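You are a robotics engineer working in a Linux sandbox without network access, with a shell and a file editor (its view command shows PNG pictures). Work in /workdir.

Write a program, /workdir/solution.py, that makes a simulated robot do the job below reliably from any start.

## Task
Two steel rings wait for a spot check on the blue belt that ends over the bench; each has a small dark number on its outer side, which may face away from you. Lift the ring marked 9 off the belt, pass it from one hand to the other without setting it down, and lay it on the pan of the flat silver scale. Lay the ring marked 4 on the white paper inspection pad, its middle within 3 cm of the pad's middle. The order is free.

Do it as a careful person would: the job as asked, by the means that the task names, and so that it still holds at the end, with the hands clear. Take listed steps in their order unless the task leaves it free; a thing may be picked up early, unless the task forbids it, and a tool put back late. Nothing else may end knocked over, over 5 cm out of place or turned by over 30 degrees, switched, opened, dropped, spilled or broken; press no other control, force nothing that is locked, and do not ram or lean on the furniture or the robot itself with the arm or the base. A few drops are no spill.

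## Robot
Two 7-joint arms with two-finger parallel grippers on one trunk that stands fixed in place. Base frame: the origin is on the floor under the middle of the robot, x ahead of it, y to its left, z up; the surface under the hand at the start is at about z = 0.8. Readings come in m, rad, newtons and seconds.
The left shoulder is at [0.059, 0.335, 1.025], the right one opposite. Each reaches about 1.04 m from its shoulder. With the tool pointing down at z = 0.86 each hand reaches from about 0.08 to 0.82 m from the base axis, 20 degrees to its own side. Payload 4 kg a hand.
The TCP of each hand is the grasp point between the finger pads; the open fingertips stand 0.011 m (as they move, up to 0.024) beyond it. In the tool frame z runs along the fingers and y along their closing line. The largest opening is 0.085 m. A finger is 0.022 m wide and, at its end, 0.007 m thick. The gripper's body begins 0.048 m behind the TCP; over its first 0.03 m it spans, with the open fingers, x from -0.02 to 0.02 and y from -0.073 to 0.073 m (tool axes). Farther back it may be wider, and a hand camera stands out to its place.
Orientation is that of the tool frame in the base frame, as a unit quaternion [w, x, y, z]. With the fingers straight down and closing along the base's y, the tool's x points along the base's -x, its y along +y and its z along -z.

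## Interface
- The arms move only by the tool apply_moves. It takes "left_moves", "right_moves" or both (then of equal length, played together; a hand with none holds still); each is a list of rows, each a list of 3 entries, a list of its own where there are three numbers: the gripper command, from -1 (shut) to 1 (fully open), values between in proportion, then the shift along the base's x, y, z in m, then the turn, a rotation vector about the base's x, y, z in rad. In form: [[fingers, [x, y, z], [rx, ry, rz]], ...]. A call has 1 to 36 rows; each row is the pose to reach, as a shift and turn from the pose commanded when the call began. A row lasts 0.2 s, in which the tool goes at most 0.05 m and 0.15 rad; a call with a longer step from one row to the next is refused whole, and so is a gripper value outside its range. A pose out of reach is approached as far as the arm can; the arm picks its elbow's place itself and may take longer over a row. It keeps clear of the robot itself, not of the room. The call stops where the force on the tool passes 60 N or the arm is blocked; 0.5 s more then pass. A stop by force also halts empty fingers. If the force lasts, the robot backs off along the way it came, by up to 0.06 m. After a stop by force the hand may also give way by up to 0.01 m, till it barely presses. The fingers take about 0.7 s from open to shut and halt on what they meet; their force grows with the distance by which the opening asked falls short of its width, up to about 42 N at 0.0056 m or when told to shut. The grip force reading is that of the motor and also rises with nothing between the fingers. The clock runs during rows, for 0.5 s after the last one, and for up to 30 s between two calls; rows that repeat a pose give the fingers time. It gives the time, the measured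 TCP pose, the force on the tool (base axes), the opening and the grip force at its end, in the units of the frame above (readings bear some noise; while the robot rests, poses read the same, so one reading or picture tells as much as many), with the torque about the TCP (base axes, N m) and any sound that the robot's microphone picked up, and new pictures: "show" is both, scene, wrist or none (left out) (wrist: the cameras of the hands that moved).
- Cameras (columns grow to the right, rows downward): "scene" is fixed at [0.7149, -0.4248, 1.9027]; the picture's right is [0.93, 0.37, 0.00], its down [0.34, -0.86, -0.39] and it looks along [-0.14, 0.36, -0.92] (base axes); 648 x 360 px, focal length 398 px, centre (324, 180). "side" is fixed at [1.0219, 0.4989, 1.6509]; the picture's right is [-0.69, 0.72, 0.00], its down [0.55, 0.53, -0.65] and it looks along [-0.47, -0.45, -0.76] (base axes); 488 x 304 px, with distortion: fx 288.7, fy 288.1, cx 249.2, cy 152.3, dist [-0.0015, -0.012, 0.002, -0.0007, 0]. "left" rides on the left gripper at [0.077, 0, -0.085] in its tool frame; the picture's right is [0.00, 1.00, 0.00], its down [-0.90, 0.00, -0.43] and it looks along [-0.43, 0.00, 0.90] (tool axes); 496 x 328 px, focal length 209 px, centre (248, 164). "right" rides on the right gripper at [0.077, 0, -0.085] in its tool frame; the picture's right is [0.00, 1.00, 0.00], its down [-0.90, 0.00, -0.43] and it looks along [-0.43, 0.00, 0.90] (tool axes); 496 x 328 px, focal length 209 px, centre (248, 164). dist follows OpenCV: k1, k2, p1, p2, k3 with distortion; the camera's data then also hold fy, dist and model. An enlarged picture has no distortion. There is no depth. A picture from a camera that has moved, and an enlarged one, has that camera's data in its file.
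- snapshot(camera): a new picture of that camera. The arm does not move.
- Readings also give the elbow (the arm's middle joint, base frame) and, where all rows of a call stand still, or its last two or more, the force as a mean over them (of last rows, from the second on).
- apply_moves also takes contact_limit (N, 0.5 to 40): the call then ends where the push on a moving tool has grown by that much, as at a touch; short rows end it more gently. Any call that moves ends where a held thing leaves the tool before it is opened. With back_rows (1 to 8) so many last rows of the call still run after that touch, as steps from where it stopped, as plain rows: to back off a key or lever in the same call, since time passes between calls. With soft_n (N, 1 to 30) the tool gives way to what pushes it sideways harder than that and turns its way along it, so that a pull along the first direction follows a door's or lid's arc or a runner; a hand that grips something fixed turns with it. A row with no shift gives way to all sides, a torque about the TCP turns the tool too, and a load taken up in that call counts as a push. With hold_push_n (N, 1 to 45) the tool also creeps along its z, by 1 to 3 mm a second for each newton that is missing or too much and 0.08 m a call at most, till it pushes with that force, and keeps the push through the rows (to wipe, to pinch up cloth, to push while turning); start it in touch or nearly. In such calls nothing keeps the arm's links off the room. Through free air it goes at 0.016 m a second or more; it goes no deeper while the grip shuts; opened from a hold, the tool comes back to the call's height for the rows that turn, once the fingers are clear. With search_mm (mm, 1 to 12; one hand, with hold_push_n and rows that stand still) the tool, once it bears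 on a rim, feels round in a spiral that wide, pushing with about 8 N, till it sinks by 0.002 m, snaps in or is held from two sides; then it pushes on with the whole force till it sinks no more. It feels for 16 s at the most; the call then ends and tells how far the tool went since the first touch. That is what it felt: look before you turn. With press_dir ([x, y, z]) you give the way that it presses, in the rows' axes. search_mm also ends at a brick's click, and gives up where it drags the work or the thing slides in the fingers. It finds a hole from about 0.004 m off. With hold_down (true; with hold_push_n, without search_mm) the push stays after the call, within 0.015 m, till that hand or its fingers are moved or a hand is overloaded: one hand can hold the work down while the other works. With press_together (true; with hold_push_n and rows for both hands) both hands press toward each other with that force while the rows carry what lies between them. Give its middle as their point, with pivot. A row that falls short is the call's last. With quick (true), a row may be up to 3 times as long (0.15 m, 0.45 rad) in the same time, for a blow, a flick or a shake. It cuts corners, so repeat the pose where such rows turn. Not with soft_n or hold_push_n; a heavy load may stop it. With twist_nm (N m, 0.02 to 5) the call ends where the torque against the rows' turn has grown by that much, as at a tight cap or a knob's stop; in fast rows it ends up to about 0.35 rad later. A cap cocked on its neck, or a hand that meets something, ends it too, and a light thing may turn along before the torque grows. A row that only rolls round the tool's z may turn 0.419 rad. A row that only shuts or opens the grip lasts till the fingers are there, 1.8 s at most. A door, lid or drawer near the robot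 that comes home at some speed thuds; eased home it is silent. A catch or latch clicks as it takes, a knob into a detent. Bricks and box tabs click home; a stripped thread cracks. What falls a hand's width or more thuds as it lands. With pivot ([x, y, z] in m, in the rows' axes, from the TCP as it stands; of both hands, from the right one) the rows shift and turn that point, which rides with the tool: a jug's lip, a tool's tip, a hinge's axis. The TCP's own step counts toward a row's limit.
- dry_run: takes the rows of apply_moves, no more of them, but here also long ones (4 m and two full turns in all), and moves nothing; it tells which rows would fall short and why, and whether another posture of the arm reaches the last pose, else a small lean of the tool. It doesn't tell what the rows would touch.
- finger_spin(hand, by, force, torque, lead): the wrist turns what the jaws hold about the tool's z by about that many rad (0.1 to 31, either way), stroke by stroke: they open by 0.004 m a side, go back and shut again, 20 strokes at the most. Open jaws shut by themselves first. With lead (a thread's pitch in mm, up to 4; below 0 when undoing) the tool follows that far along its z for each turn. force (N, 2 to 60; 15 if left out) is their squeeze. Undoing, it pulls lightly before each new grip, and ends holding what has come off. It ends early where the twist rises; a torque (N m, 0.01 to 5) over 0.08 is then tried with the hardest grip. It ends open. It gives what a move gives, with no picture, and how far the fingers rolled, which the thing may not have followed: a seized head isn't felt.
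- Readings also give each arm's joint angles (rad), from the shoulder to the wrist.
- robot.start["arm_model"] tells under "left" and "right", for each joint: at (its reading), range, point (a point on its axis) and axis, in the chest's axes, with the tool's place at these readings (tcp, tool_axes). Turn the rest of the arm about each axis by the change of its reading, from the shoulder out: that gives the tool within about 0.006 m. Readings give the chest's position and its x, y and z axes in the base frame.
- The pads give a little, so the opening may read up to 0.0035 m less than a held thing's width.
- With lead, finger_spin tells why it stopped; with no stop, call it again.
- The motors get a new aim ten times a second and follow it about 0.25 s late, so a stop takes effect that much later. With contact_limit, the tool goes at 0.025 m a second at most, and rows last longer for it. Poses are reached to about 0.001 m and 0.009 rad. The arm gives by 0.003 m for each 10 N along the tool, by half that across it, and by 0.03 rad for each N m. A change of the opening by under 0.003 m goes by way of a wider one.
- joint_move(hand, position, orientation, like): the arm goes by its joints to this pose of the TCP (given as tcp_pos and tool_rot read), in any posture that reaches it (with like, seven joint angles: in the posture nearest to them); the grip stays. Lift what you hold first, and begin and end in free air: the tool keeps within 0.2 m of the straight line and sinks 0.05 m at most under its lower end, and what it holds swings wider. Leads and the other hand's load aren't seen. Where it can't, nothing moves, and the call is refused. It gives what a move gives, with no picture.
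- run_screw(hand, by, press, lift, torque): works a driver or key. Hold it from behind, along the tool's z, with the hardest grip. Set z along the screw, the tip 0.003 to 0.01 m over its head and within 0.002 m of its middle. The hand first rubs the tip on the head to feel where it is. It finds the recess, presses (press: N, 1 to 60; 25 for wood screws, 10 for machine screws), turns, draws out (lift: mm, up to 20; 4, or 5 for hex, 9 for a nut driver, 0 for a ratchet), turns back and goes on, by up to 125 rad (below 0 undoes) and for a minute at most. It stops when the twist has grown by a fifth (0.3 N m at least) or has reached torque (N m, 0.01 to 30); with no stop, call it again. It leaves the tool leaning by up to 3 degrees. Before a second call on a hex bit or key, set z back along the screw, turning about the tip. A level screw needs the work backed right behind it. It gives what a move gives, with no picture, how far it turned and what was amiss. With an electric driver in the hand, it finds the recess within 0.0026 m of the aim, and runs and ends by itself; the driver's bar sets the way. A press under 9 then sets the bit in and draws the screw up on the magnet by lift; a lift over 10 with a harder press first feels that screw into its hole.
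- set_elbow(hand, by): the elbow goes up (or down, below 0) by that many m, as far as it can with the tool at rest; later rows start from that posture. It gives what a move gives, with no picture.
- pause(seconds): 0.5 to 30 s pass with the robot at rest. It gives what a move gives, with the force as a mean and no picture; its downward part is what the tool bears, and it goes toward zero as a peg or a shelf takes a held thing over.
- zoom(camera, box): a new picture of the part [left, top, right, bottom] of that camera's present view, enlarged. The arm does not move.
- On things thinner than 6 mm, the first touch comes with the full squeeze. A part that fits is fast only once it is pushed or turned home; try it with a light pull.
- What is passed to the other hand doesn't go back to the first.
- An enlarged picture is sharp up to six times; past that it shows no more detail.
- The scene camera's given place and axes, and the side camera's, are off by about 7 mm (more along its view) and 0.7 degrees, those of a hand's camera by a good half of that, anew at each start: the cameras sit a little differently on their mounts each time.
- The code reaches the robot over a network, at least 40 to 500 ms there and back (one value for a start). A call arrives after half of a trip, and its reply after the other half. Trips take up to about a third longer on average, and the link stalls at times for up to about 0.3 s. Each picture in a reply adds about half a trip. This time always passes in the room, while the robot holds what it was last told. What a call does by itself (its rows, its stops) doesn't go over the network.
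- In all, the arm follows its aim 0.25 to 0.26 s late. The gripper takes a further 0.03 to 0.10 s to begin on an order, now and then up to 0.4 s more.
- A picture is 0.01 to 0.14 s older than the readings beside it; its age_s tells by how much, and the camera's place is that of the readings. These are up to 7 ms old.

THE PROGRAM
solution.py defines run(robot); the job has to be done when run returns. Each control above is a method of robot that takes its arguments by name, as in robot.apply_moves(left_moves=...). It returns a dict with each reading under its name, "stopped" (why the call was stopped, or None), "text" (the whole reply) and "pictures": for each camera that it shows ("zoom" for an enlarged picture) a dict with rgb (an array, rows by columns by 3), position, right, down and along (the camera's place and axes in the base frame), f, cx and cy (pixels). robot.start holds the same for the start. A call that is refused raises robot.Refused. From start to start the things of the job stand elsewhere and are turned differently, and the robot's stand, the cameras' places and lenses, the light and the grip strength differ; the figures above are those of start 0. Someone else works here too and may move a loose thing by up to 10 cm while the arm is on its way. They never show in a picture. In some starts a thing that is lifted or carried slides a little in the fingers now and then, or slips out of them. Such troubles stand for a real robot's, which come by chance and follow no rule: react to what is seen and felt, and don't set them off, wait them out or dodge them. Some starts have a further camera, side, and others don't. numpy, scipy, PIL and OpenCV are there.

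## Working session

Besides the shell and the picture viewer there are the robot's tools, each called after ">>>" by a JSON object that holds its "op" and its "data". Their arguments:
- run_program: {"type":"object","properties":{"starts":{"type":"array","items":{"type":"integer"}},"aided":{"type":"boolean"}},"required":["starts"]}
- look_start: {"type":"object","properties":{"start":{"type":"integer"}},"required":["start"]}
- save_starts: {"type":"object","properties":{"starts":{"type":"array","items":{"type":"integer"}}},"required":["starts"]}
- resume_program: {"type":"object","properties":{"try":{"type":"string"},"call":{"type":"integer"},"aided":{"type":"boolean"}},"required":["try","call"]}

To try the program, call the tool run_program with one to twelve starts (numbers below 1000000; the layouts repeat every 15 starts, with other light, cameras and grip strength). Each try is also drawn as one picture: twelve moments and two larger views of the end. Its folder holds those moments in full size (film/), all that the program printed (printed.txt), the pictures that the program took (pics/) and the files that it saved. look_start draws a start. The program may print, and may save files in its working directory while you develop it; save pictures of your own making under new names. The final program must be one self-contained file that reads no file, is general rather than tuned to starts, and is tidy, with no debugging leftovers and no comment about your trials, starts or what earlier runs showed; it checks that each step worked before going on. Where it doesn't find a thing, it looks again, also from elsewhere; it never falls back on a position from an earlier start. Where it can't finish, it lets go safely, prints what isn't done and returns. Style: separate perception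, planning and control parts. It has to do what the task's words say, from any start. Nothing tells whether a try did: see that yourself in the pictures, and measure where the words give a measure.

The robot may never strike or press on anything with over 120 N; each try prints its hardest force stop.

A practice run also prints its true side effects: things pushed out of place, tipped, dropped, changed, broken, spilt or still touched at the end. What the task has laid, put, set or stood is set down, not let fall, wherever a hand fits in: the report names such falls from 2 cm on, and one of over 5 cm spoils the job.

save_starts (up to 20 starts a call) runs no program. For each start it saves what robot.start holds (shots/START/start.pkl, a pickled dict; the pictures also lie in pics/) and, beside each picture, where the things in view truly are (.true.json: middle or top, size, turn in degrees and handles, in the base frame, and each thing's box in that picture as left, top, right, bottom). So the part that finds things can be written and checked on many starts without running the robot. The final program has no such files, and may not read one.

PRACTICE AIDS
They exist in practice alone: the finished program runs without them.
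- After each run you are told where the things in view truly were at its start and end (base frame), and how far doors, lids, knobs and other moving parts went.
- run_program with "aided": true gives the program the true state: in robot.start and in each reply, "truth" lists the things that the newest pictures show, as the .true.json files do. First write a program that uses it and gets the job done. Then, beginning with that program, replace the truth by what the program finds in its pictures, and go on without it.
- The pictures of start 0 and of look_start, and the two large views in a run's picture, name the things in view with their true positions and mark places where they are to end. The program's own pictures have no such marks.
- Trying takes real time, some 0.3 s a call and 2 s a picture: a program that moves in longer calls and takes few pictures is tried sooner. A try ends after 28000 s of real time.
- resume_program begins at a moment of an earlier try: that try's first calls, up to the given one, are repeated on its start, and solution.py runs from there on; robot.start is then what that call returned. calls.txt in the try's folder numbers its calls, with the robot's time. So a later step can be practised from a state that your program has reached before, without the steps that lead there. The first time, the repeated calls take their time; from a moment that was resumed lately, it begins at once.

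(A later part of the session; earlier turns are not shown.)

>>> {"op": "run_program", "data": {"starts": [0,2,3,5,6,7], "aided": true}}

```text
start 0: the program ran to its end; ended at 48 s after 37 calls; force stops 0; side effects: ring doesn't lie flat; steel ring was let fall 4 cm into its place; picture: runs/007_start0/film.png
truly, at the start (base frame, m): steel ring middle [0.928, 0.261, 0.893], turned -81.0 degrees; bench scale pan top [0.458, -0.37, 0.818], turned -90.0 degrees; steel ring middle [0.781, 0.258, 0.893], turned 109.0 degrees; inspection pad middle [0.37, -0.036, 0.804], turned -40.0 degrees; height gauge lever middle [0.698, -0.243, 0.938], turned to -0.0 degrees (shut 0.0, open 60.0)
truly, at the end (base frame, m): steel ring middle [0.928, 0.261, 0.893], turned -81.0 degrees; bench scale pan top [0.458, -0.37, 0.818], turned -90.0 degrees; steel ring middle [0.81, 0.377, 0.839], turned -127.0 degrees; inspection pad middle [0.37, -0.036, 0.804], turned -40.0 degrees; bench scale middle [0.44, -0.37, 0.809], turned -90.0 degrees; bench scale tare button middle [0.354, -0.425, 0.819], slid to -0.0 (shut 0.0, open 0.002); height gauge lever middle [0.698, -0.243, 0.938], turned to -0.0 degrees (shut 0.0, open 60.0); steel ring middle [0.702, 0.7, 0.818], turned -22.0 degrees; parts tray middle [0.655, 0.7, 0.809], turned -90.0 degrees; gauge platen middle [0.7, -0.2, 0.838], slid to -0.0 (shut 0.0, open 0.055); height gauge middle [0.72, -0.2, 0.905], turned -90.0 degrees; demagnetiser pulse button middle [0.818, 0.768, 0.856], slid to -0.0 (shut 0.0, open 0.004); rubber stamp middle [0.72, -0.345, 0.839], turned -90.0 degrees; demagnetiser switch middle [0.872, 0.78, 0.862], turned to 0.0 degrees (shut 0.0, open 60.0); ramp roller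 middle [1.068, 0.059, 0.85], turned to 0.0 degrees (shut 0.0, open 360.0); ramp roller middle [1.077, 0.059, 0.851], turned to 0.0 degrees (shut 0.0, open 360.0)
truly, parts that move: height gauge lever turns from 0 (shut) to 60 (open) degrees: -0 at the start, -0 to -0 on the way, -0 at the end; bench scale tare button slides from 0 (shut) to 2 (open) mm: -0 at the start, -0 to -0 on the way, -0 at the end; gauge platen slides from 0 (shut) to 55 (open) mm: -0 at the start, -0 to -0 on the way, -0 at the end; tool drawer slides from 0 (shut) to 360 (open) mm: 0 at the start, 0 to 0 on the way, 0 at the end; height gauge zero button slides from 0 (shut) to 4 (open) mm: -0 at the start, -0 to -0 on the way, -0 at the end; ramp roller turns from 0 (shut) to 360 (open) degrees: 0 at the start, 0 to 0 on the way, 0 at the end; ramp roller turns from 0 (shut) to 360 (open) degrees: 0 at the start, 0 to 0 on the way, 0 at the end; ramp roller turns from 0 (shut) to 360 (open) degrees: 0 at the start, 0 to 0 on the way, 0 at the end
 [-0.01 -0.02 -0.01]  
grasp 0 0 53
   followed [ 0.26  0.58  0.18  1.68 -0.9  -0.05  0.75] canon [ 0.31  0.59  0.25  1.68  0.02 -0.03 -0.19]
joint move
  left t 34.2 [0.777 0.258 0.991] err [-0.4 -0.5 -0.5] 0.004 q [ 0.31  0.59  0.24  1.68 -0.09 -0.03 -0.07] el 1.3736 w 0.0852 F [-0.4  0.3  0.3] M [ 0.    0.03 -0.05]  
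  left t 35.5 [0.777 0.258 0.941] err [ 0.5  0.3 -0.1] 0.004 q [ 0.31  0.67  0.25  1.73  0.01 -0.16 -0.19] el 1.3551 w 0.0852 F [-0.2  0.7  0.2] M [0.03 0.01 0.02]  
MOVED ring 0 [0.781 0.258 0.893] {'name': 'steel ring', 'centre': [0.81, 0.377, 0.839], 'size': [0.08, 0.08, 0.026], 'yaw': -127.0, 'tilt': 126, 'foot_top_z': [0.789, 0.89]}
grasp 0 0 53
   followed [-0.15  0.72 -0.09  1.63  0.25 -0.12 -0.15] canon [-0.19  0.72 -0.14  1.62  0.05 -0.12  0.07]
  left t 38.1 [0.806 0.377 0.937] err [ 1.   0.8 -0.6] 0.004 q [-0.15  0.72 -0.09  1.63  0.25 -0.12 -0.14] el 1.3408 w 0.0852 F [-0.1  0.2 -0.1] M [0.   0.02 0.04]  
  left t 39.4 [0.806 0.377 0.887] err [-1.   0.3 -7.1] 0.014 q [-0.11  0.79 -0.03  1.66  0.22 -0.24 -0.13] el 1.3204 w 0.0855 F [-1.1  0.6  7.8] M [0.36 0.04 0.1 ]  
  left t 41.6 [0.806 0.377 0.874] err [ -3.   -3.8 -18.4] 0.037 q [-0.09  0.8   0.    1.66  0.2  -0.27 -0.12] el 1.319 w 0.0868 F [-3.5  3.  16.3] M [0.77 0.04 0.2 ]  
  left t 42.6 [0.806 0.377 0.874] err [ -2.9  -4.  -17.3] 0.032 q [-0.05  0.81  0.05  1.68  0.17 -0.32 -0.11] el 1.313 w 0.0868 F [-5.3  6.2 31.9] M [1.41 0.05 0.2 ]  
      settled [ -2.9  -4.  -17.3]
  left t 44.2 [0.806 0.377 0.874] err [ -3.2  -4.5 -16.1] 0.046 q [ 0.01  0.82  0.12  1.7   0.1  -0.37 -0.07] el 1.313 w 0.0862 F [-2.   0.   0.4] M [0.05 0.06 0.04] stopped in row 2 (left hand): the arm was blocked (hand on something outside); the commanded pose is now the measured one 
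      settled [ -3.2  -4.5 -16.1]
  left t 45.3 [0.806 0.377 0.874] err [ -4.   -3.9 -15.6] 0.024 q [ 0.02  0.83  0.13  1.71  0.09 -0.42 -0.07] el 1.3079 w 0.0869 F [-2.9  2.1 18.1] M [0.76 0.04 0.14]  
      settled [ -4.   -3.9 -15.6]
  left t 46.6 [0.81  0.381 0.863] err [ -0.2  -0.4 -26.7] 0.013 q [ 0.04  0.83  0.15  1.72  0.07 -0.43 -0.06] el 1.3061 w 0.0861 F [-2.2  0.6  3.8] M [0.14 0.03 0.13] stopped in row 1 (left hand): the force on the tool changed by as much as was asked; the commanded pose now lies on the row's line, as far along as the tool got 
  left t 47.9 [0.806 0.377 0.907] err [0.7 0.4 0.6] 0.008 q [-0.15  0.77 -0.08  1.65  0.24 -0.2  -0.13] el 1.324 w 0.0849 F [ 0.1  0.5 -0.8] M [0.05 0.02 0.04]

start 2: the program ran to its end; ended at 109 s after 83 calls; force stops 0; side effects: none; picture: runs/007_start2/film.png
truly, at the start (base frame, m): steel ring middle [0.881, 0.269, 0.893], turned -174.0 degrees; bench scale pan top [0.408, -0.32, 0.818], turned -90.0 degrees; steel ring middle [0.677, 0.304, 0.893], turned 60.0 degrees; inspection pad middle [0.494, 0.093, 0.804], turned -21.0 degrees; height gauge lever middle [0.648, -0.193, 0.938], turned to -0.0 degrees (shut 0.0, open 60.0); gauge platen middle [0.65, -0.15, 0.838], slid to -0.0 (shut 0.0, open 0.055); height gauge middle [0.67, -0.15, 0.905], turned -90.0 degrees; bench scale middle [0.39, -0.32, 0.809], turned -90.0 degrees; height gauge zero button middle [0.735, -0.105, 0.839], slid to -0.0 (shut 0.0, open 0.004); rubber stamp middle [0.67, -0.295, 0.839], turned -90.0 degrees; bench scale tare button middle [0.304, -0.375, 0.819], slid to -0.0 (shut 0.0, open 0.002)
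truly, at the end (base frame, m): steel ring middle [0.496, 0.093, 0.822], turned 106.0 degrees; bench scale pan top [0.408, -0.32, 0.818], turned -90.0 degrees; steel ring middle [0.407, -0.319, 0.831], turned -17.0 degrees; inspection pad middle [0.494, 0.093, 0.804], turned -21.0 degrees; bench scale middle [0.39, -0.32, 0.809], turned -90.0 degrees; bench scale tare button middle [0.304, -0.375, 0.819], slid to -0.0 (shut 0.0, open 0.002); height gauge lever middle [0.648, -0.193, 0.938], turned to -0.0 degrees (shut 0.0, open 60.0); rubber stamp middle [0.67, -0.295, 0.839], turned -90.0 degrees; gauge platen middle [0.65, -0.15, 0.838], slid to -0.0 (shut 0.0, open 0.055); nail brush middle [0.7, -0.41, 0.817], turned -88.0 degrees; height gauge middle [0.67, -0.15, 0.905], turned -90.0 degrees; sponge middle [0.675, -0.535, 0.816]; mastering button middle [0.775, -0.35, 0.864], slid to -0.0 (shut 0.0, open 0.004); height gauge zero button middle [0.735, -0.105, 0.839], slid to -0.0 (shut 0.0, open 0.004); gauge start button middle [0.775, -0.295, 0.864], slid to -0.0 (shut 0.0, open 0.004); reset button middle [0.775, -0.405, 0.864], slid to -0.0 (shut 0.0, open 0.004)
truly, parts that move: height gauge lever turns from 0 (shut) to 60 (open) degrees: -0 at the start, -0 to -0 on the way, -0 at the end; gauge platen slides from 0 (shut) to 55 (open) mm: -0 at the start, -0 to -0 on the way, -0 at the end; height gauge zero button slides from 0 (shut) to 4 (open) mm: -0 at the start, -0 to -0 on the way, -0 at the end; bench scale tare button slides from 0 (shut) to 2 (open) mm: -0 at the start, -0 to -0 on the way, -0 at the end; gauge start button slides from 0 (shut) to 4 (open) mm: -0 at the start, -0 to -0 on the way, -0 at the end; mastering button slides from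 0 (shut) to 4 (open) mm: -0 at the start, -0 to -0 on the way, -0 at the end; reset button slides from 0 (shut) to 4 (open) mm: -0 at the start, -0 to -0 on the way, -0 at the end; ramp roller turns from 0 (shut) to 360 (open) degrees: 0 at the start, 0 to 0 on the way, 0 at the end
0.02 -0.27] el 1.3003 w 0.0852 F [ 0.4 -0.4  0.7] M [ 0.    0.01 -0.04]  
  left t 88.6 [0.877 0.269 0.901] err [-0.6  0.3 -1.2] 0.001 q [ 0.19  0.9   0.16  1.36  0.12 -0.03 -0.28] el 1.2847 w 0.0852 F [ 0.3 -0.9  0.3] M [ 0.02 -0.01 -0.01]  
grasp err [-0.6  0.3 -1.2]
  left t 89.9 [0.877 0.269 0.901] err [-0.5  0.1 -1. ] 0.001 q [ 0.19  0.9   0.16  1.36  0.12 -0.03 -0.28] el 1.2847 w 0.0796 F [-0.2  0.9  0. ] M [-0.03  0.08 -0.03]  
  left t 91.7 [0.877 0.269 0.946] err [ 0.2  0.7 -0.4] 0.002 q [ 0.18  0.83  0.14  1.33  0.13  0.06 -0.26] el 1.3076 w 0.0796 F [ 1.3  0.  -3.7] M [ 0.01 -0.06  0.01]  
held {'name': 'steel ring', 'centre': [0.881, 0.268, 0.938], 'size': [0.08, 0.08, 0.026], 'yaw': -174.0, 'tilt': 0, 'foot_top_z': [0.925, 0.951]}
follow [-0.83036434  1.20778719 -1.5168497   2.23414823  1.23265216  0.38583119  0.09401298]
  left t 97.3 [0.424 0.111 0.922] err [ 0.2  0.9 -0.6] 0.002 q [-0.91  1.2  -1.53  2.24  1.11  0.4   0.23] el 1.1826 w 0.0796 F [-0.1  0.8 -4. ] M [-0.02  0.04 -0.02]  
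  left t 98.3 [0.42  0.084 0.918] err [ 1.3 -0.3 -0.3] 0.002 q [-0.83  1.16 -1.47  2.24  1.15  0.32  0.17] el 1.2004 w 0.0796 F [ 0.   0.3 -3.6] M [-0.01  0.02 -0.01]  
held {'name': 'steel ring', 'centre': [0.42, 0.081, 0.909], 'size': [0.08, 0.08, 0.026], 'yaw': 106.0, 'tilt': 0, 'foot_top_z': [0.896, 0.922]}
  left t 100.0 [0.479 0.176 0.95 ] err [ 0.6 -0.4  0.3] 0.003 q [-1.01  1.38 -1.73  1.99  0.9   0.8   0.56] el 1.1102 w 0.0796 F [ 0.  -0.5 -3.9] M [-0.03 -0.04  0.05]  
  left t 101.9 [0.493 0.097 0.86 ] err [ 0.1 -0.4 -0.9] 0.001 q [-0.79  1.41 -1.44  2.03  1.16  0.49  0.39] el 1.099 w 0.0796 F [ 0.1  0.3 -4.6] M [0.03 0.01 0.  ]  
  left t 104.2 [0.493 0.097 0.822] err [-1.3  0.8 -9.1] 0.002 q [-0.78  1.44 -1.37  2.02  1.22  0.43  0.4 ] el 1.0839 w 0.0796 F [-0.2 -0.4 -3.6] M [-0.04 -0.01  0.  ] stopped in row 2 (left hand): the force on the tool changed by as much as was asked; the commanded pose now lies on the row's line, as far along as the tool got 
  left t 105.5 [0.495 0.096 0.832] err [-0.1  0.   0. ] 0.0 q [-0.78  1.44 -1.37  2.02  1.22  0.43  0.4 ] el 1.0839 w 0.0853 F [-0.6 -0.2 -0.1] M [ 0.02  0.04 -0.02]  
  left t 107.1 [0.495 0.096 0.882] err [-0.3  0.3 -0.6] 0.003 q [-0.79  1.37 -1.48  2.01  1.1   0.51  0.4 ] el 1.1139 w 0.0853 F [ 0.1 -0.2  0.4] M [ 0.02  0.01 -0.01]  
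  left t 108.5 [0.486 0.136 0.97 ] err [ 1.3 -2.1 -1.1] 0.002 q [-0.92  1.31 -1.73  1.97  0.9   0.75  0.47] el 1.1352 w 0.0853 F [0.3 0.  0. ] M [-0.03  0.04  0.05]

start 3: the program ran to its end; ended at 123 s after 94 calls; force stops 0; side effects: none; picture: runs/007_start3/film.png
truly, at the start (base frame, m): steel ring middle [0.834, 0.277, 0.893], turned 87.0 degrees; bench scale pan top [0.408, -0.32, 0.818], turned -90.0 degrees; steel ring middle [0.608, 0.289, 0.893], turned -14.0 degrees; inspection pad middle [0.493, 0.014, 0.804], turned -74.0 degrees; height gauge lever middle [0.648, -0.193, 0.938], turned to -0.0 degrees (shut 0.0, open 60.0); bench scale middle [0.39, -0.32, 0.809], turned -90.0 degrees; gauge platen middle [0.65, -0.15, 0.838], slid to -0.0 (shut 0.0, open 0.055); height gauge middle [0.67, -0.15, 0.905], turned -90.0 degrees; bench scale tare button middle [0.304, -0.375, 0.819], slid to -0.0 (shut 0.0, open 0.002); rubber stamp middle [0.67, -0.295, 0.839], turned -90.0 degrees; height gauge zero button middle [0.735, -0.105, 0.839], slid to -0.0 (shut 0.0, open 0.004); gauge start button middle [0.775, -0.295, 0.864], slid to -0.0 (shut 0.0, open 0.004); tool drawer middle [0.403, -0.33, 0.687], slid to 0.0 (shut 0.0, open 0.36)
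truly, at the end (base frame, m): steel ring middle [0.491, 0.012, 0.822], turned 7.0 degrees; bench scale pan top [0.408, -0.32, 0.818], turned -90.0 degrees; steel ring middle [0.409, -0.317, 0.831], turned -80.0 degrees; inspection pad middle [0.493, 0.014, 0.804], turned -74.0 degrees; bench scale middle [0.39, -0.32, 0.809], turned -90.0 degrees; bench scale tare button middle [0.304, -0.375, 0.819], slid to -0.0 (shut 0.0, open 0.002); height gauge lever middle [0.648, -0.193, 0.938], turned to -0.0 degrees (shut 0.0, open 60.0); gauge platen middle [0.65, -0.15, 0.838], slid to -0.0 (shut 0.0, open 0.055); height gauge middle [0.67, -0.15, 0.905], turned -90.0 degrees; rubber stamp middle [0.67, -0.295, 0.839], turned -90.0 degrees; height gauge zero button middle [0.735, -0.105, 0.839], slid to -0.0 (shut 0.0, open 0.004); nail brush middle [0.7, -0.41, 0.817], turned -88.0 degrees; sponge middle [0.675, -0.535, 0.816]; mastering button middle [0.775, -0.35, 0.864], slid to -0.0 (shut 0.0, open 0.004); gauge start button middle [0.775, -0.295, 0.864], slid to -0.0 (shut 0.0, open 0.004); reset button middle [0.775, -0.405, 0.864], slid to -0.0 (shut 0.0, open 0.004)
truly, parts that move: height gauge lever turns from 0 (shut) to 60 (open) degrees: -0 at the start, -0 to -0 on the way, -0 at the end; gauge platen slides from 0 (shut) to 55 (open) mm: -0 at the start, -0 to -0 on the way, -0 at the end; bench scale tare button slides from 0 (shut) to 2 (open) mm: -0 at the start, -0 to -0 on the way, -0 at the end; height gauge zero button slides from 0 (shut) to 4 (open) mm: -0 at the start, -0 to -0 on the way, -0 at the end; gauge start button slides from 0 (shut) to 4 (open) mm: -0 at the start, -0 to -0 on the way, -0 at the end; tool drawer slides from 0 (shut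) to 360 (open) mm: 0 at the start, 0 to 0 on the way, 0 at the end; mastering button slides from 0 (shut) to 4 (open) mm: -0 at the start, -0 to -0 on the way, -0 at the end; reset button slides from 0 (shut) to 4 (open) mm: -0 at the start, -0 to -0 on the way, -0 at the end
85 F [0.4 0.8 0.5] M [0.04 0.01 0.  ]  
      settled [ 0.9 -0.7 -0.7]
  left t 101.0 [0.83  0.277 0.927] err [-0.4  0.4 -0.7] 0.0 q [ 0.2   0.77  0.16  1.54  0.06 -0.09 -0.2 ] el 1.3263 w 0.085 F [0.8 0.  0.3] M [-0.05  0.02 -0.02]  
      settled [-0.4  0.3  0.5]
  left t 102.9 [0.83  0.277 0.9  ] err [-0.1 -0.4  0.6] 0.0 q [ 0.2   0.82  0.17  1.56  0.05 -0.15 -0.2 ] el 1.3105 w 0.085 F [ 0.4 -0.7  0.3] M [ 0.01 -0.03  0.02]  
grasp err [-0.1 -0.5  1.8]
  left t 104.3 [0.83  0.277 0.9  ] err [ 0.   0.3 -0.2] 0.003 q [ 0.19  0.82  0.16  1.56  0.06 -0.15 -0.2 ] el 1.3102 w 0.0801 F [-1.4 -1.2  2.2] M [0.12 0.02 0.1 ]  
  left t 106.1 [0.83  0.277 0.946] err [ 1.2 -0.2  0.2] 0.002 q [ 0.19  0.74  0.15  1.53  0.06 -0.05 -0.19] el 1.3358 w 0.0801 F [ 0.1  0.2 -4.3] M [0.   0.03 0.  ]  
held {'name': 'steel ring', 'centre': [0.833, 0.277, 0.939], 'size': [0.08, 0.08, 0.026], 'yaw': 87.0, 'tilt': 0, 'foot_top_z': [0.926, 0.952]}
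follow [-0.83023698  1.21990312 -1.52644401  2.23445934  1.2505537   0.39982076  0.07866779]
  left t 111.8 [0.42  0.084 0.918] err [ 0.1  2.  -0.6] 0.005 q [-0.82  1.14 -1.46  2.23  1.12  0.31  0.19] el 1.207 w 0.0801 F [ 0.   0.1 -4.6] M [ 0.01 -0.04  0.  ]  
held {'name': 'steel ring', 'centre': [0.421, 0.078, 0.908], 'size': [0.08, 0.08, 0.026], 'yaw': 7.0, 'tilt': 2, 'foot_top_z': [0.894, 0.923]}
  left t 113.3 [0.478 0.097 0.95 ] err [0.7 1.6 1.2] 0.006 q [-0.82  1.25 -1.61  2.02  0.96  0.58  0.38] el 1.1648 w 0.0801 F [ 0.   0.5 -3.8] M [ 0.01 -0.01 -0.03]  
  left t 115.3 [0.492 0.018 0.86 ] err [ 0.9  1.2 -0.7] 0.006 q [-0.54  1.22 -1.24  2.01  1.23  0.21  0.16] el 1.1763 w 0.0801 F [-0.1 -0.6 -3.9] M [-0.01 -0.02  0.01]  
  left t 117.6 [0.492 0.018 0.822] err [  1.9   2.6 -10.6] 0.005 q [-0.5   1.21 -1.11  2.02  1.28  0.1   0.12] el 1.1803 w 0.0801 F [ 0.7  0.7 -3.2] M [0. 0. 0.] stopped in row 1 (left hand): the force on the tool changed by as much as was asked; the commanded pose now lies on the row's line, as far along as the tool got 
  left t 119.0 [0.49  0.015 0.833] err [-1.  -0.6  1.1] 0.0 q [-0.5   1.21 -1.12  2.01  1.28  0.1   0.13] el 1.1757 w 0.085 F [ 0.2 -0.2  0.4] M [-0.01  0.01  0.01]  
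  left t 120.6 [0.49  0.015 0.883] err [-1.4 -3.5  0.7] 0.0 q [-0.57  1.21 -1.31  2.    1.17  0.28  0.19] el 1.1816 w 0.085 F [0.6 0.3 0.7] M [0.02 0.   0.01]  
  left t 122.0 [0.485 0.057 0.97 ] err [-0.4 -4.   0.9] 0.005 q [-0.74  1.2  -1.62  1.98  0.97  0.56  0.32] el 1.182 w 0.085 F [-0.7  0.4  0.8] M [ 0.01 -0.01 -0.04]

start 5: the program ran to its end; ended at 127 s after 90 calls; force stops 0; side effects: none; picture: runs/007_start5/film.png
truly, at the start (base frame, m): steel ring middle [0.927, 0.31, 0.893], turned -47.0 degrees; bench scale pan top [0.408, -0.32, 0.818], turned -90.0 degrees; steel ring middle [0.813, 0.263, 0.893], turned -92.0 degrees; inspection pad middle [0.379, -0.035, 0.804], turned -178.0 degrees; height gauge lever middle [0.648, -0.193, 0.938], turned to -0.0 degrees (shut 0.0, open 60.0); gauge platen middle [0.65, -0.15, 0.838], slid to -0.0 (shut 0.0, open 0.055); height gauge middle [0.67, -0.15, 0.905], turned -90.0 degrees; bench scale middle [0.39, -0.32, 0.809], turned -90.0 degrees; height gauge zero button middle [0.735, -0.105, 0.839], slid to -0.0 (shut 0.0, open 0.004); rubber stamp middle [0.67, -0.295, 0.839], turned -90.0 degrees; bench scale tare button middle [0.304, -0.375, 0.819], slid to -0.0 (shut 0.0, open 0.002)
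truly, at the end (base frame, m): steel ring middle [0.381, -0.035, 0.822], turned -127.0 degrees; bench scale pan top [0.408, -0.32, 0.818], turned -90.0 degrees; steel ring middle [0.408, -0.318, 0.831], turned -170.0 degrees; inspection pad middle [0.379, -0.035, 0.804], turned -178.0 degrees; bench scale middle [0.39, -0.32, 0.809], turned -90.0 degrees; bench scale tare button middle [0.304, -0.375, 0.819], slid to -0.0 (shut 0.0, open 0.002); height gauge lever middle [0.648, -0.193, 0.938], turned to -0.0 degrees (shut 0.0, open 60.0); rubber stamp middle [0.67, -0.295, 0.839], turned -90.0 degrees; gauge platen middle [0.65, -0.15, 0.838], slid to -0.0 (shut 0.0, open 0.055); nail brush middle [0.7, -0.41, 0.817], turned -88.0 degrees; height gauge middle [0.67, -0.15, 0.905], turned -90.0 degrees; sponge middle [0.675, -0.535, 0.816]; mastering button middle [0.775, -0.35, 0.864], slid to -0.0 (shut 0.0, open 0.004); gauge start button middle [0.775, -0.295, 0.864], slid to -0.0 (shut 0.0, open 0.004); reset button middle [0.775, -0.405, 0.864], slid to -0.0 (shut 0.0, open 0.004); air valve middle [0.592, -0.65, 0.86], turned to 0.0 degrees (shut 0.0, open 90.0)
truly, parts that move: height gauge lever turns from 0 (shut) to 60 (open) degrees: -0 at the start, -0 to -0 on the way, -0 at the end; gauge platen slides from 0 (shut) to 55 (open) mm: -0 at the start, -0 to -0 on the way, -0 at the end; height gauge zero button slides from 0 (shut) to 4 (open) mm: -0 at the start, -0 to -0 on the way, -0 at the end; bench scale tare button slides from 0 (shut) to 2 (open) mm: -0 at the start, -0 to -0 on the way, -0 at the end; gauge start button slides from 0 (shut) to 4 (open) mm: -0 at the start, -0 to -0 on the way, -0 at the end; mastering button slides from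 0 (shut) to 4 (open) mm: -0 at the start, -0 to -0 on the way, -0 at the end; reset button slides from 0 (shut) to 4 (open) mm: -0 at the start, -0 to -0 on the way, -0 at the end; ramp roller turns from 0 (shut) to 360 (open) degrees: 0 at the start, 0 to 0 on the way, 0 at the end
0.5 -0.1] M [-0.02  0.   -0.01]  
      settled [-0.3  0.6 -0. ]
  left t 104.4 [0.924 0.31  0.901] err [ 1.2  0.6 -0.2] 0.006 q [ 0.05  0.98  0.04  1.16 -0.    0.08 -0.05] el 1.2568 w 0.0851 F [-0.6  0.1  0.2] M [-0.02 -0.01 -0.01]  
grasp err [ 0.3  0.4 -0.2]
  left t 105.8 [0.924 0.31  0.901] err [ 1.3  0.4 -0.4] 0.004 q [ 0.05  0.98  0.04  1.16 -0.    0.08 -0.05] el 1.2571 w 0.0799 F [ 1.1 -0.1 -0.2] M [ 0.13  0.06 -0.02]  
  left t 108.1 [0.907 0.31  0.958] err [ 0.5 -0.3 -0.8] 0.003 q [ 0.05  0.87  0.04  1.19  0.    0.15 -0.04] el 1.2945 w 0.0799 F [-0.1  0.5 -3.9] M [-0.01  0.04  0.03]  
held {'name': 'steel ring', 'centre': [0.911, 0.31, 0.951], 'size': [0.08, 0.08, 0.026], 'yaw': -47.0, 'tilt': 0, 'foot_top_z': [0.937, 0.964]}
follow [-0.82008719  1.07413513 -1.38851818  2.23411621  0.91233595  0.22890054  0.39821203]
  left t 113.9 [0.431 0.17  0.929] err [ 0.9 -0.8 -0.2] 0.005 q [-1.1   1.18 -1.54  2.22  0.8   0.46  0.59] el 1.1893 w 0.0799 F [-0.1 -0.2 -2.8] M [-0.01  0.02 -0.02]  
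  left t 115.3 [0.42  0.084 0.918] err [ 1.9 -1.1  0.3] 0.005 q [-0.82  1.05 -1.37  2.24  0.85  0.2   0.46] el 1.2373 w 0.0799 F [ 0.1  0.2 -3.6] M [0.03 0.02 0.  ]  
held {'name': 'steel ring', 'centre': [0.419, 0.081, 0.909], 'size': [0.08, 0.08, 0.026], 'yaw': -127.0, 'tilt': 0, 'foot_top_z': [0.896, 0.923]}
  left t 117.0 [0.364 0.048 0.95 ] err [ 0.3 -0.3  0.4] 0.003 q [-0.75  0.82 -1.38  2.37  0.77  0.02  0.33] el 1.3144 w 0.0799 F [-0.6  0.2 -3.7] M [0.02 0.   0.04]  
  left t 119.0 [ 0.378 -0.031  0.86 ] err [ 0.  -0.8 -0.4] 0.003 q [-0.15  0.84 -0.78  2.33  0.62 -0.43  0.47] el 1.3051 w 0.0799 F [-0.6 -0.4 -4.3] M [ 0.04 -0.02 -0.03]  
  left t 121.5 [ 0.378 -0.031  0.822] err [-1.8 -0.7 -8.5] 0.005 q [-0.1   0.92 -0.7   2.33  0.61 -0.51  0.54] el 1.2835 w 0.0799 F [-0.2  0.4 -2.7] M [ 0.    0.01 -0.01] stopped in row 2 (left hand): the force on the tool changed by as much as was asked; the commanded pose now lies on the row's line, as far along as the tool got 
  left t 123.0 [ 0.38  -0.03   0.831] err [0. 0. 0.] 0.0 q [-0.1   0.92 -0.7   2.33  0.61 -0.51  0.54] el 1.2828 w 0.0854 F [-0.2  0.1 -0.1] M [0.03 0.01 0.  ]  
  left t 124.6 [ 0.38  -0.03   0.881] err [-0.2  0.4 -1.2] 0.003 q [-0.2   0.8  -0.86  2.32  0.64 -0.35  0.42] el 1.3177 w 0.0854 F [-0.4  0.2  0.1] M [ 0.02 -0.01 -0.01]  
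  left t 126.0 [0.371 0.008 0.97 ] err [ 0.2  1.4 -0.8] 0.004 q [-0.63  0.75 -1.38  2.3   0.71  0.02  0.26] el 1.3338 w 0.0854 F [ 0.1 -0.1 -1. ] M [ 0.01  0.   -0.03]

start 6: the program ran to its end; ended at 118 s after 90 calls; force stops 0; side effects: none; picture: runs/007_start6/film.png
truly, at the start (base frame, m): steel ring middle [0.939, 0.355, 0.893], turned -171.0 degrees; bench scale pan top [0.458, -0.27, 0.818], turned -90.0 degrees; steel ring middle [0.721, 0.336, 0.893], turned -70.0 degrees; inspection pad middle [0.508, 0.033, 0.804], turned -18.0 degrees; bench scale middle [0.44, -0.27, 0.809], turned -90.0 degrees; height gauge lever middle [0.698, -0.143, 0.938], turned to -0.0 degrees (shut 0.0, open 60.0); bench scale tare button middle [0.354, -0.325, 0.819], slid to -0.0 (shut 0.0, open 0.002); gauge platen middle [0.7, -0.1, 0.838], slid to -0.0 (shut 0.0, open 0.055); height gauge middle [0.72, -0.1, 0.905], turned -90.0 degrees
truly, at the end (base frame, m): steel ring middle [0.509, 0.031, 0.822], turned 109.0 degrees; bench scale pan top [0.458, -0.27, 0.818], turned -90.0 degrees; steel ring middle [0.459, -0.268, 0.831], turned -135.0 degrees; inspection pad middle [0.508, 0.033, 0.804], turned -18.0 degrees; bench scale middle [0.44, -0.27, 0.809], turned -90.0 degrees; bench scale tare button middle [0.354, -0.325, 0.819], slid to -0.0 (shut 0.0, open 0.002); height gauge lever middle [0.698, -0.143, 0.938], turned to -0.0 degrees (shut 0.0, open 60.0); gauge platen middle [0.7, -0.1, 0.838], slid to -0.0 (shut 0.0, open 0.055); rubber stamp middle [0.72, -0.245, 0.839], turned -90.0 degrees; height gauge middle [0.72, -0.1, 0.905], turned -90.0 degrees; nail brush middle [0.75, -0.36, 0.817], turned -88.0 degrees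; height gauge zero button middle [0.785, -0.055, 0.839], slid to -0.0 (shut 0.0, open 0.004); sponge middle [0.725, -0.485, 0.816]; mastering button middle [0.825, -0.3, 0.864], slid to -0.0 (shut 0.0, open 0.004); gauge start button middle [0.825, -0.245, 0.864], slid to -0.0 (shut 0.0, open 0.004); reset button middle [0.825, -0.355, 0.864], slid to -0.0 (shut 0.0, open 0.004)
truly, parts that move: height gauge lever turns from 0 (shut) to 60 (open) degrees: -0 at the start, -0 to -0 on the way, -0 at the end; bench scale tare button slides from 0 (shut) to 2 (open) mm: -0 at the start, -0 to -0 on the way, -0 at the end; gauge platen slides from 0 (shut) to 55 (open) mm: -0 at the start, -0 to -0 on the way, -0 at the end; tool drawer slides from 0 (shut) to 360 (open) mm: 0 at the start, 0 to 0 on the way, 0 at the end; air valve turns from 0 (shut) to 90 (open) degrees: 0 at the start, 0 to 0 on the way, 0 at the end; height gauge zero button slides from 0 (shut) to 4 (open) mm: -0 at the start, -0 to -0 on the way, -0 at the end; ramp roller turns from 0 (shut) to 360 (open) degrees: 0 at the start, 0 to 0 on the way, 0 at the end; ramp roller turns from 0 (shut) to 360 (open) degrees: 0 at the start, 0 to 0 on the way, 0 at the end
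589 w 0.0851 F [0.3 0.4 0.1] M [ 0.02  0.   -0.02]  
      settled [ 0.6  0.2 -0.2]
  left t 95.9 [0.934 0.355 0.901] err [-0.2  0.1  0. ] 0.005 q [-0.07  1.01 -0.05  1.09 -0.06  0.12  0.12] el 1.2466 w 0.0851 F [-0.5 -0.5  0.2] M [ 0.05 -0.02  0.05]  
grasp err [ 1.1 -0.3  0.1]
  left t 97.3 [0.934 0.355 0.901] err [-0.3 -0.  -1. ] 0.005 q [-0.07  1.01 -0.06  1.09 -0.06  0.12  0.12] el 1.2484 w 0.0797 F [-2.   0.1  3.7] M [-0.08  0.02 -0.03]  
  left t 99.3 [0.919 0.355 0.958] err [0.  0.6 0.4] 0.002 q [-0.06  0.91 -0.04  1.13 -0.06  0.18  0.11] el 1.2854 w 0.0797 F [ 0.5  0.3 -3.6] M [-0.01  0.02 -0.01]  
held {'name': 'steel ring', 'centre': [0.924, 0.354, 0.949], 'size': [0.08, 0.08, 0.026], 'yaw': -171.0, 'tilt': 0, 'foot_top_z': [0.936, 0.962]}
follow [-0.77697727  1.09995397 -1.35251995  2.0775681   0.6361535   0.30895803  0.70869382]
  left t 104.9 [0.485 0.221 0.932] err [-0.6 -0.6 -0.2] 0.003 q [-1.13  1.2  -1.49  2.01  0.56  0.61  0.92] el 1.1811 w 0.0797 F [ 0.1  1.  -4.6] M [-0.01  0.01  0.01]  
  left t 106.8 [0.47  0.084 0.918] err [ 0.5  2.1 -2.1] 0.002 q [-0.77  1.08 -1.34  2.07  0.57  0.3   0.76] el 1.228 w 0.0797 F [ 0.1 -0.3 -4. ] M [0.06 0.01 0.  ]  
held {'name': 'steel ring', 'centre': [0.471, 0.077, 0.911], 'size': [0.08, 0.08, 0.026], 'yaw': 109.0, 'tilt': 0, 'foot_top_z': [0.898, 0.924]}
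  left t 108.2 [0.493 0.116 0.95 ] err [-1.7 -0.7 -0.8] 0.002 q [-0.86  1.12 -1.45  1.96  0.53  0.5   0.82] el 1.2145 w 0.0797 F [ 0.5 -0.9 -3. ] M [0.04 0.01 0.  ]  
  left t 110.1 [0.507 0.037 0.86 ] err [-0.5 -0.2  0.3] 0.003 q [-0.57  1.17 -1.17  1.97  0.63  0.19  0.77] el 1.1944 w 0.0797 F [ 0.1  0.  -3.3] M [0.04 0.   0.01]  
  left t 112.4 [0.507 0.037 0.822] err [-0.4  1.1 -8.9] 0.003 q [-0.55  1.22 -1.11  1.97  0.66  0.13  0.79] el 1.1762 w 0.0797 F [-0.1 -0.4 -3.5] M [-0.02  0.01  0.02] stopped in row 1 (left hand): the force on the tool changed by as much as was asked; the commanded pose now lies on the row's line, as far along as the tool got 
  left t 113.8 [0.508 0.036 0.831] err [ 0.  -1.   0.3] 0.0 q [-0.55  1.22 -1.11  1.97  0.66  0.13  0.79] el 1.1739 w 0.0852 F [ 0.   0.  -0.5] M [ 0.01 -0.01 -0.03]  
  left t 115.4 [0.508 0.036 0.881] err [-0.7 -1.6 -0.4] 0.003 q [-0.58  1.14 -1.21  1.96  0.61  0.23  0.76] el 1.2041 w 0.0852 F [0.2 0.  0. ] M [0.01 0.01 0.02]  
  left t 116.8 [0.5   0.076 0.97 ] err [-0.4 -1.4  1. ] 0.002 q [-0.76  1.05 -1.44  1.93  0.5   0.46  0.76] el 1.238 w 0.0852 F [-0.1  0.2 -0.1] M [-0.02  0.    0.02]

start 7: the program ran to its end; ended at 147 s after 90 calls; force stops 0; side effects: none; picture: runs/007_start7/film.png
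truly, at the start (base frame, m): steel ring middle [0.89, 0.327, 0.893], turned -27.0 degrees; bench scale pan top [0.408, -0.27, 0.818], turned -90.0 degrees; steel ring middle [0.614, 0.358, 0.893], turned 1.0 degrees; inspection pad middle [0.468, 0.114, 0.804], turned -147.0 degrees; height gauge lever middle [0.648, -0.143, 0.938], turned to -0.0 degrees (shut 0.0, open 60.0); gauge platen middle [0.65, -0.1, 0.838], slid to -0.0 (shut 0.0, open 0.055); height gauge middle [0.67, -0.1, 0.905], turned -90.0 degrees; bench scale middle [0.39, -0.27, 0.809], turned -90.0 degrees; height gauge zero button middle [0.735, -0.055, 0.839], slid to -0.0 (shut 0.0, open 0.004); rubber stamp middle [0.67, -0.245, 0.839], turned -90.0 degrees; bench scale tare button middle [0.304, -0.325, 0.819], slid to -0.0 (shut 0.0, open 0.002); gauge start button middle [0.775, -0.245, 0.864], slid to -0.0 (shut 0.0, open 0.004)
truly, at the end (base frame, m): steel ring middle [0.468, 0.114, 0.822], turned -107.0 degrees; bench scale pan top [0.408, -0.27, 0.818], turned -90.0 degrees; steel ring middle [0.41, -0.269, 0.831], turned -57.0 degrees; inspection pad middle [0.468, 0.114, 0.804], turned -147.0 degrees; bench scale middle [0.39, -0.27, 0.809], turned -90.0 degrees; bench scale tare button middle [0.304, -0.325, 0.819], slid to -0.0 (shut 0.0, open 0.002); height gauge lever middle [0.648, -0.143, 0.938], turned to -0.0 degrees (shut 0.0, open 60.0); rubber stamp middle [0.67, -0.245, 0.839], turned -90.0 degrees; gauge platen middle [0.65, -0.1, 0.838], slid to -0.0 (shut 0.0, open 0.055); nail brush middle [0.7, -0.36, 0.817], turned -88.0 degrees; height gauge middle [0.67, -0.1, 0.905], turned -90.0 degrees; height gauge zero button middle [0.735, -0.055, 0.839], slid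 to -0.0 (shut 0.0, open 0.004); sponge middle [0.675, -0.485, 0.816]; mastering button middle [0.775, -0.3, 0.864], slid to -0.0 (shut 0.0, open 0.004); gauge start button middle [0.775, -0.245, 0.864], slid to -0.0 (shut 0.0, open 0.004); reset button middle [0.775, -0.355, 0.864], slid to -0.0 (shut 0.0, open 0.004)
truly, parts that move: height gauge lever turns from 0 (shut) to 60 (open) degrees: -0 at the start, -0 to -0 on the way, -0 at the end; gauge platen slides from 0 (shut) to 55 (open) mm: -0 at the start, -0 to -0 on the way, -0 at the end; height gauge zero button slides from 0 (shut) to 4 (open) mm: -0 at the start, -0 to -0 on the way, -0 at the end; bench scale tare button slides from 0 (shut) to 2 (open) mm: -0 at the start, -0 to -0 on the way, -0 at the end; gauge start button slides from 0 (shut) to 4 (open) mm: -0 at the start, -0 to -0 on the way, -0 at the end; tool drawer slides from 0 (shut) to 360 (open) mm: 0 at the start, 0 to 0 on the way, 0 at the end; air valve turns from 0 (shut) to 90 (open) degrees: 0 at the start, 0 to 0 on the way, 0 at the end; mastering button slides from 0 (shut) to 4 (open) mm: -0 at the start, -0 to -0 on the way, -0 at the end
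853 F [ 0.6  0.3 -0.6] M [ 0.02  0.   -0.01]  
      settled [0.9 0.9 0.1]
  left t 120.0 [0.885 0.326 0.902] err [-0.9 -1.1 -0.8] 0.002 q [ 0.    0.91  0.    1.33  0.06 -0.02 -0.06] el 1.2834 w 0.0853 F [-1.  -0.8 -0.4] M [ 0.04 -0.01 -0.01]  
grasp err [ 0.  -0.1 -1.1]
  left t 121.7 [0.885 0.326 0.902] err [-1.1 -1.7 -1.4] 0.002 q [ 0.    0.91  0.    1.33  0.06 -0.02 -0.06] el 1.2842 w 0.0798 F [ 0.9 -0.7  0.1] M [ 0.07  0.1  -0.03]  
  left t 123.7 [0.886 0.327 0.946] err [ 0.1 -0.4 -0.6] 0.002 q [-0.    0.84 -0.01  1.3   0.06  0.07 -0.06] el 1.3021 w 0.0798 F [ 0.2  0.6 -3.6] M [-0.01  0.02  0.01]  
held {'name': 'steel ring', 'centre': [0.89, 0.327, 0.937], 'size': [0.08, 0.08, 0.026], 'yaw': -27.0, 'tilt': 0, 'foot_top_z': [0.924, 0.95]}
follow [-0.82219609  1.08630992 -1.40214224  2.23601733  0.96461689  0.24169966  0.34656789]
  left t 129.8 [0.43  0.166 0.928] err [1.2 0.2 4.1] 0.004 q [-1.08  1.17 -1.5   2.22  0.78  0.42  0.62] el 1.1953 w 0.0798 F [ 0.1 -0.4 -4.4] M [ 0.03  0.01 -0.01]  
  left t 131.4 [0.42  0.084 0.918] err [ 0.7 -1.1 -0.5] 0.004 q [-0.82  1.05 -1.36  2.24  0.8   0.2   0.51] el 1.2399 w 0.0798 F [-0.5  0.7 -4. ] M [ 0.02  0.01 -0.01]  
held {'name': 'steel ring', 'centre': [0.42, 0.081, 0.909], 'size': [0.08, 0.08, 0.026], 'yaw': -107.0, 'tilt': 0, 'foot_top_z': [0.896, 0.922]}
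  left t 133.9 [0.453 0.197 0.95 ] err [ 0.1  2.7 -0.8] 0.005 q [-1.11  1.27 -1.64  2.05  0.7   0.7   0.73] el 1.1544 w 0.0798 F [ 0.1 -1.1 -4.4] M [0.02 0.   0.  ]  
  left t 136.4 [0.467 0.118 0.86 ] err [ 0.2 -0.2  0.1] 0.002 q [-0.85  1.26 -1.31  2.11  0.91  0.32  0.63] el 1.1552 w 0.0798 F [-0.4 -0.2 -3.8] M [ 0.    0.01 -0.03]  
  left t 139.3 [0.467 0.118 0.822] err [ 0.2 -0.5 -9.8] 0.002 q [-0.83  1.3  -1.23  2.11  0.95  0.26  0.65] el 1.1461 w 0.0798 F [-0.7  1.1 -0.2] M [-0.02 -0.03  0.04] stopped in row 1 (left hand): the force on the tool changed by as much as was asked; the commanded pose now lies on the row's line, as far along as the tool got 
  left t 141.0 [0.467 0.118 0.832] err [-0.1 -0.2  1. ] 0.0 q [-0.83  1.3  -1.23  2.11  0.95  0.26  0.65] el 1.1434 w 0.0852 F [-0.6  1.   0.2] M [-0.02 -0.01  0.02]  
  left t 142.8 [0.467 0.118 0.882] err [-0.2  2.7 -0.4] 0.0 q [-0.86  1.24 -1.36  2.1   0.86  0.35  0.62] el 1.1716 w 0.0852 F [-0.2 -0.2 -0.2] M [ 0.03  0.   -0.03]  
  left t 144.5 [0.46  0.157 0.97 ] err [0.7 0.9 2.1] 0.002 q [-1.02  1.19 -1.63  2.05  0.68  0.63  0.68] el 1.1852 w 0.0852 F [-0.9  0.  -0.5] M [-0.01 -0.02 -0.02]
```

```bash
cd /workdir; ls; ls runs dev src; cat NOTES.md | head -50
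```

```text
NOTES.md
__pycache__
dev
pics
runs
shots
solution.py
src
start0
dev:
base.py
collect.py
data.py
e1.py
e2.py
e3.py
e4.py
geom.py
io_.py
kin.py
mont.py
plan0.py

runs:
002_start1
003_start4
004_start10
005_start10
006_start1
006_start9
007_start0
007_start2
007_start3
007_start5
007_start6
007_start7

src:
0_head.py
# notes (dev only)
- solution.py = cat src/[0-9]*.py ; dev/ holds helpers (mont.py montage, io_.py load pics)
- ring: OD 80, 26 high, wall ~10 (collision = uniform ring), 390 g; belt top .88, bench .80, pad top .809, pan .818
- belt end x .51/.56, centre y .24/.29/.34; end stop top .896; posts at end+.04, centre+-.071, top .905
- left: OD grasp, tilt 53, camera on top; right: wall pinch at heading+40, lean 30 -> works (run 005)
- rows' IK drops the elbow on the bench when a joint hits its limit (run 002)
```

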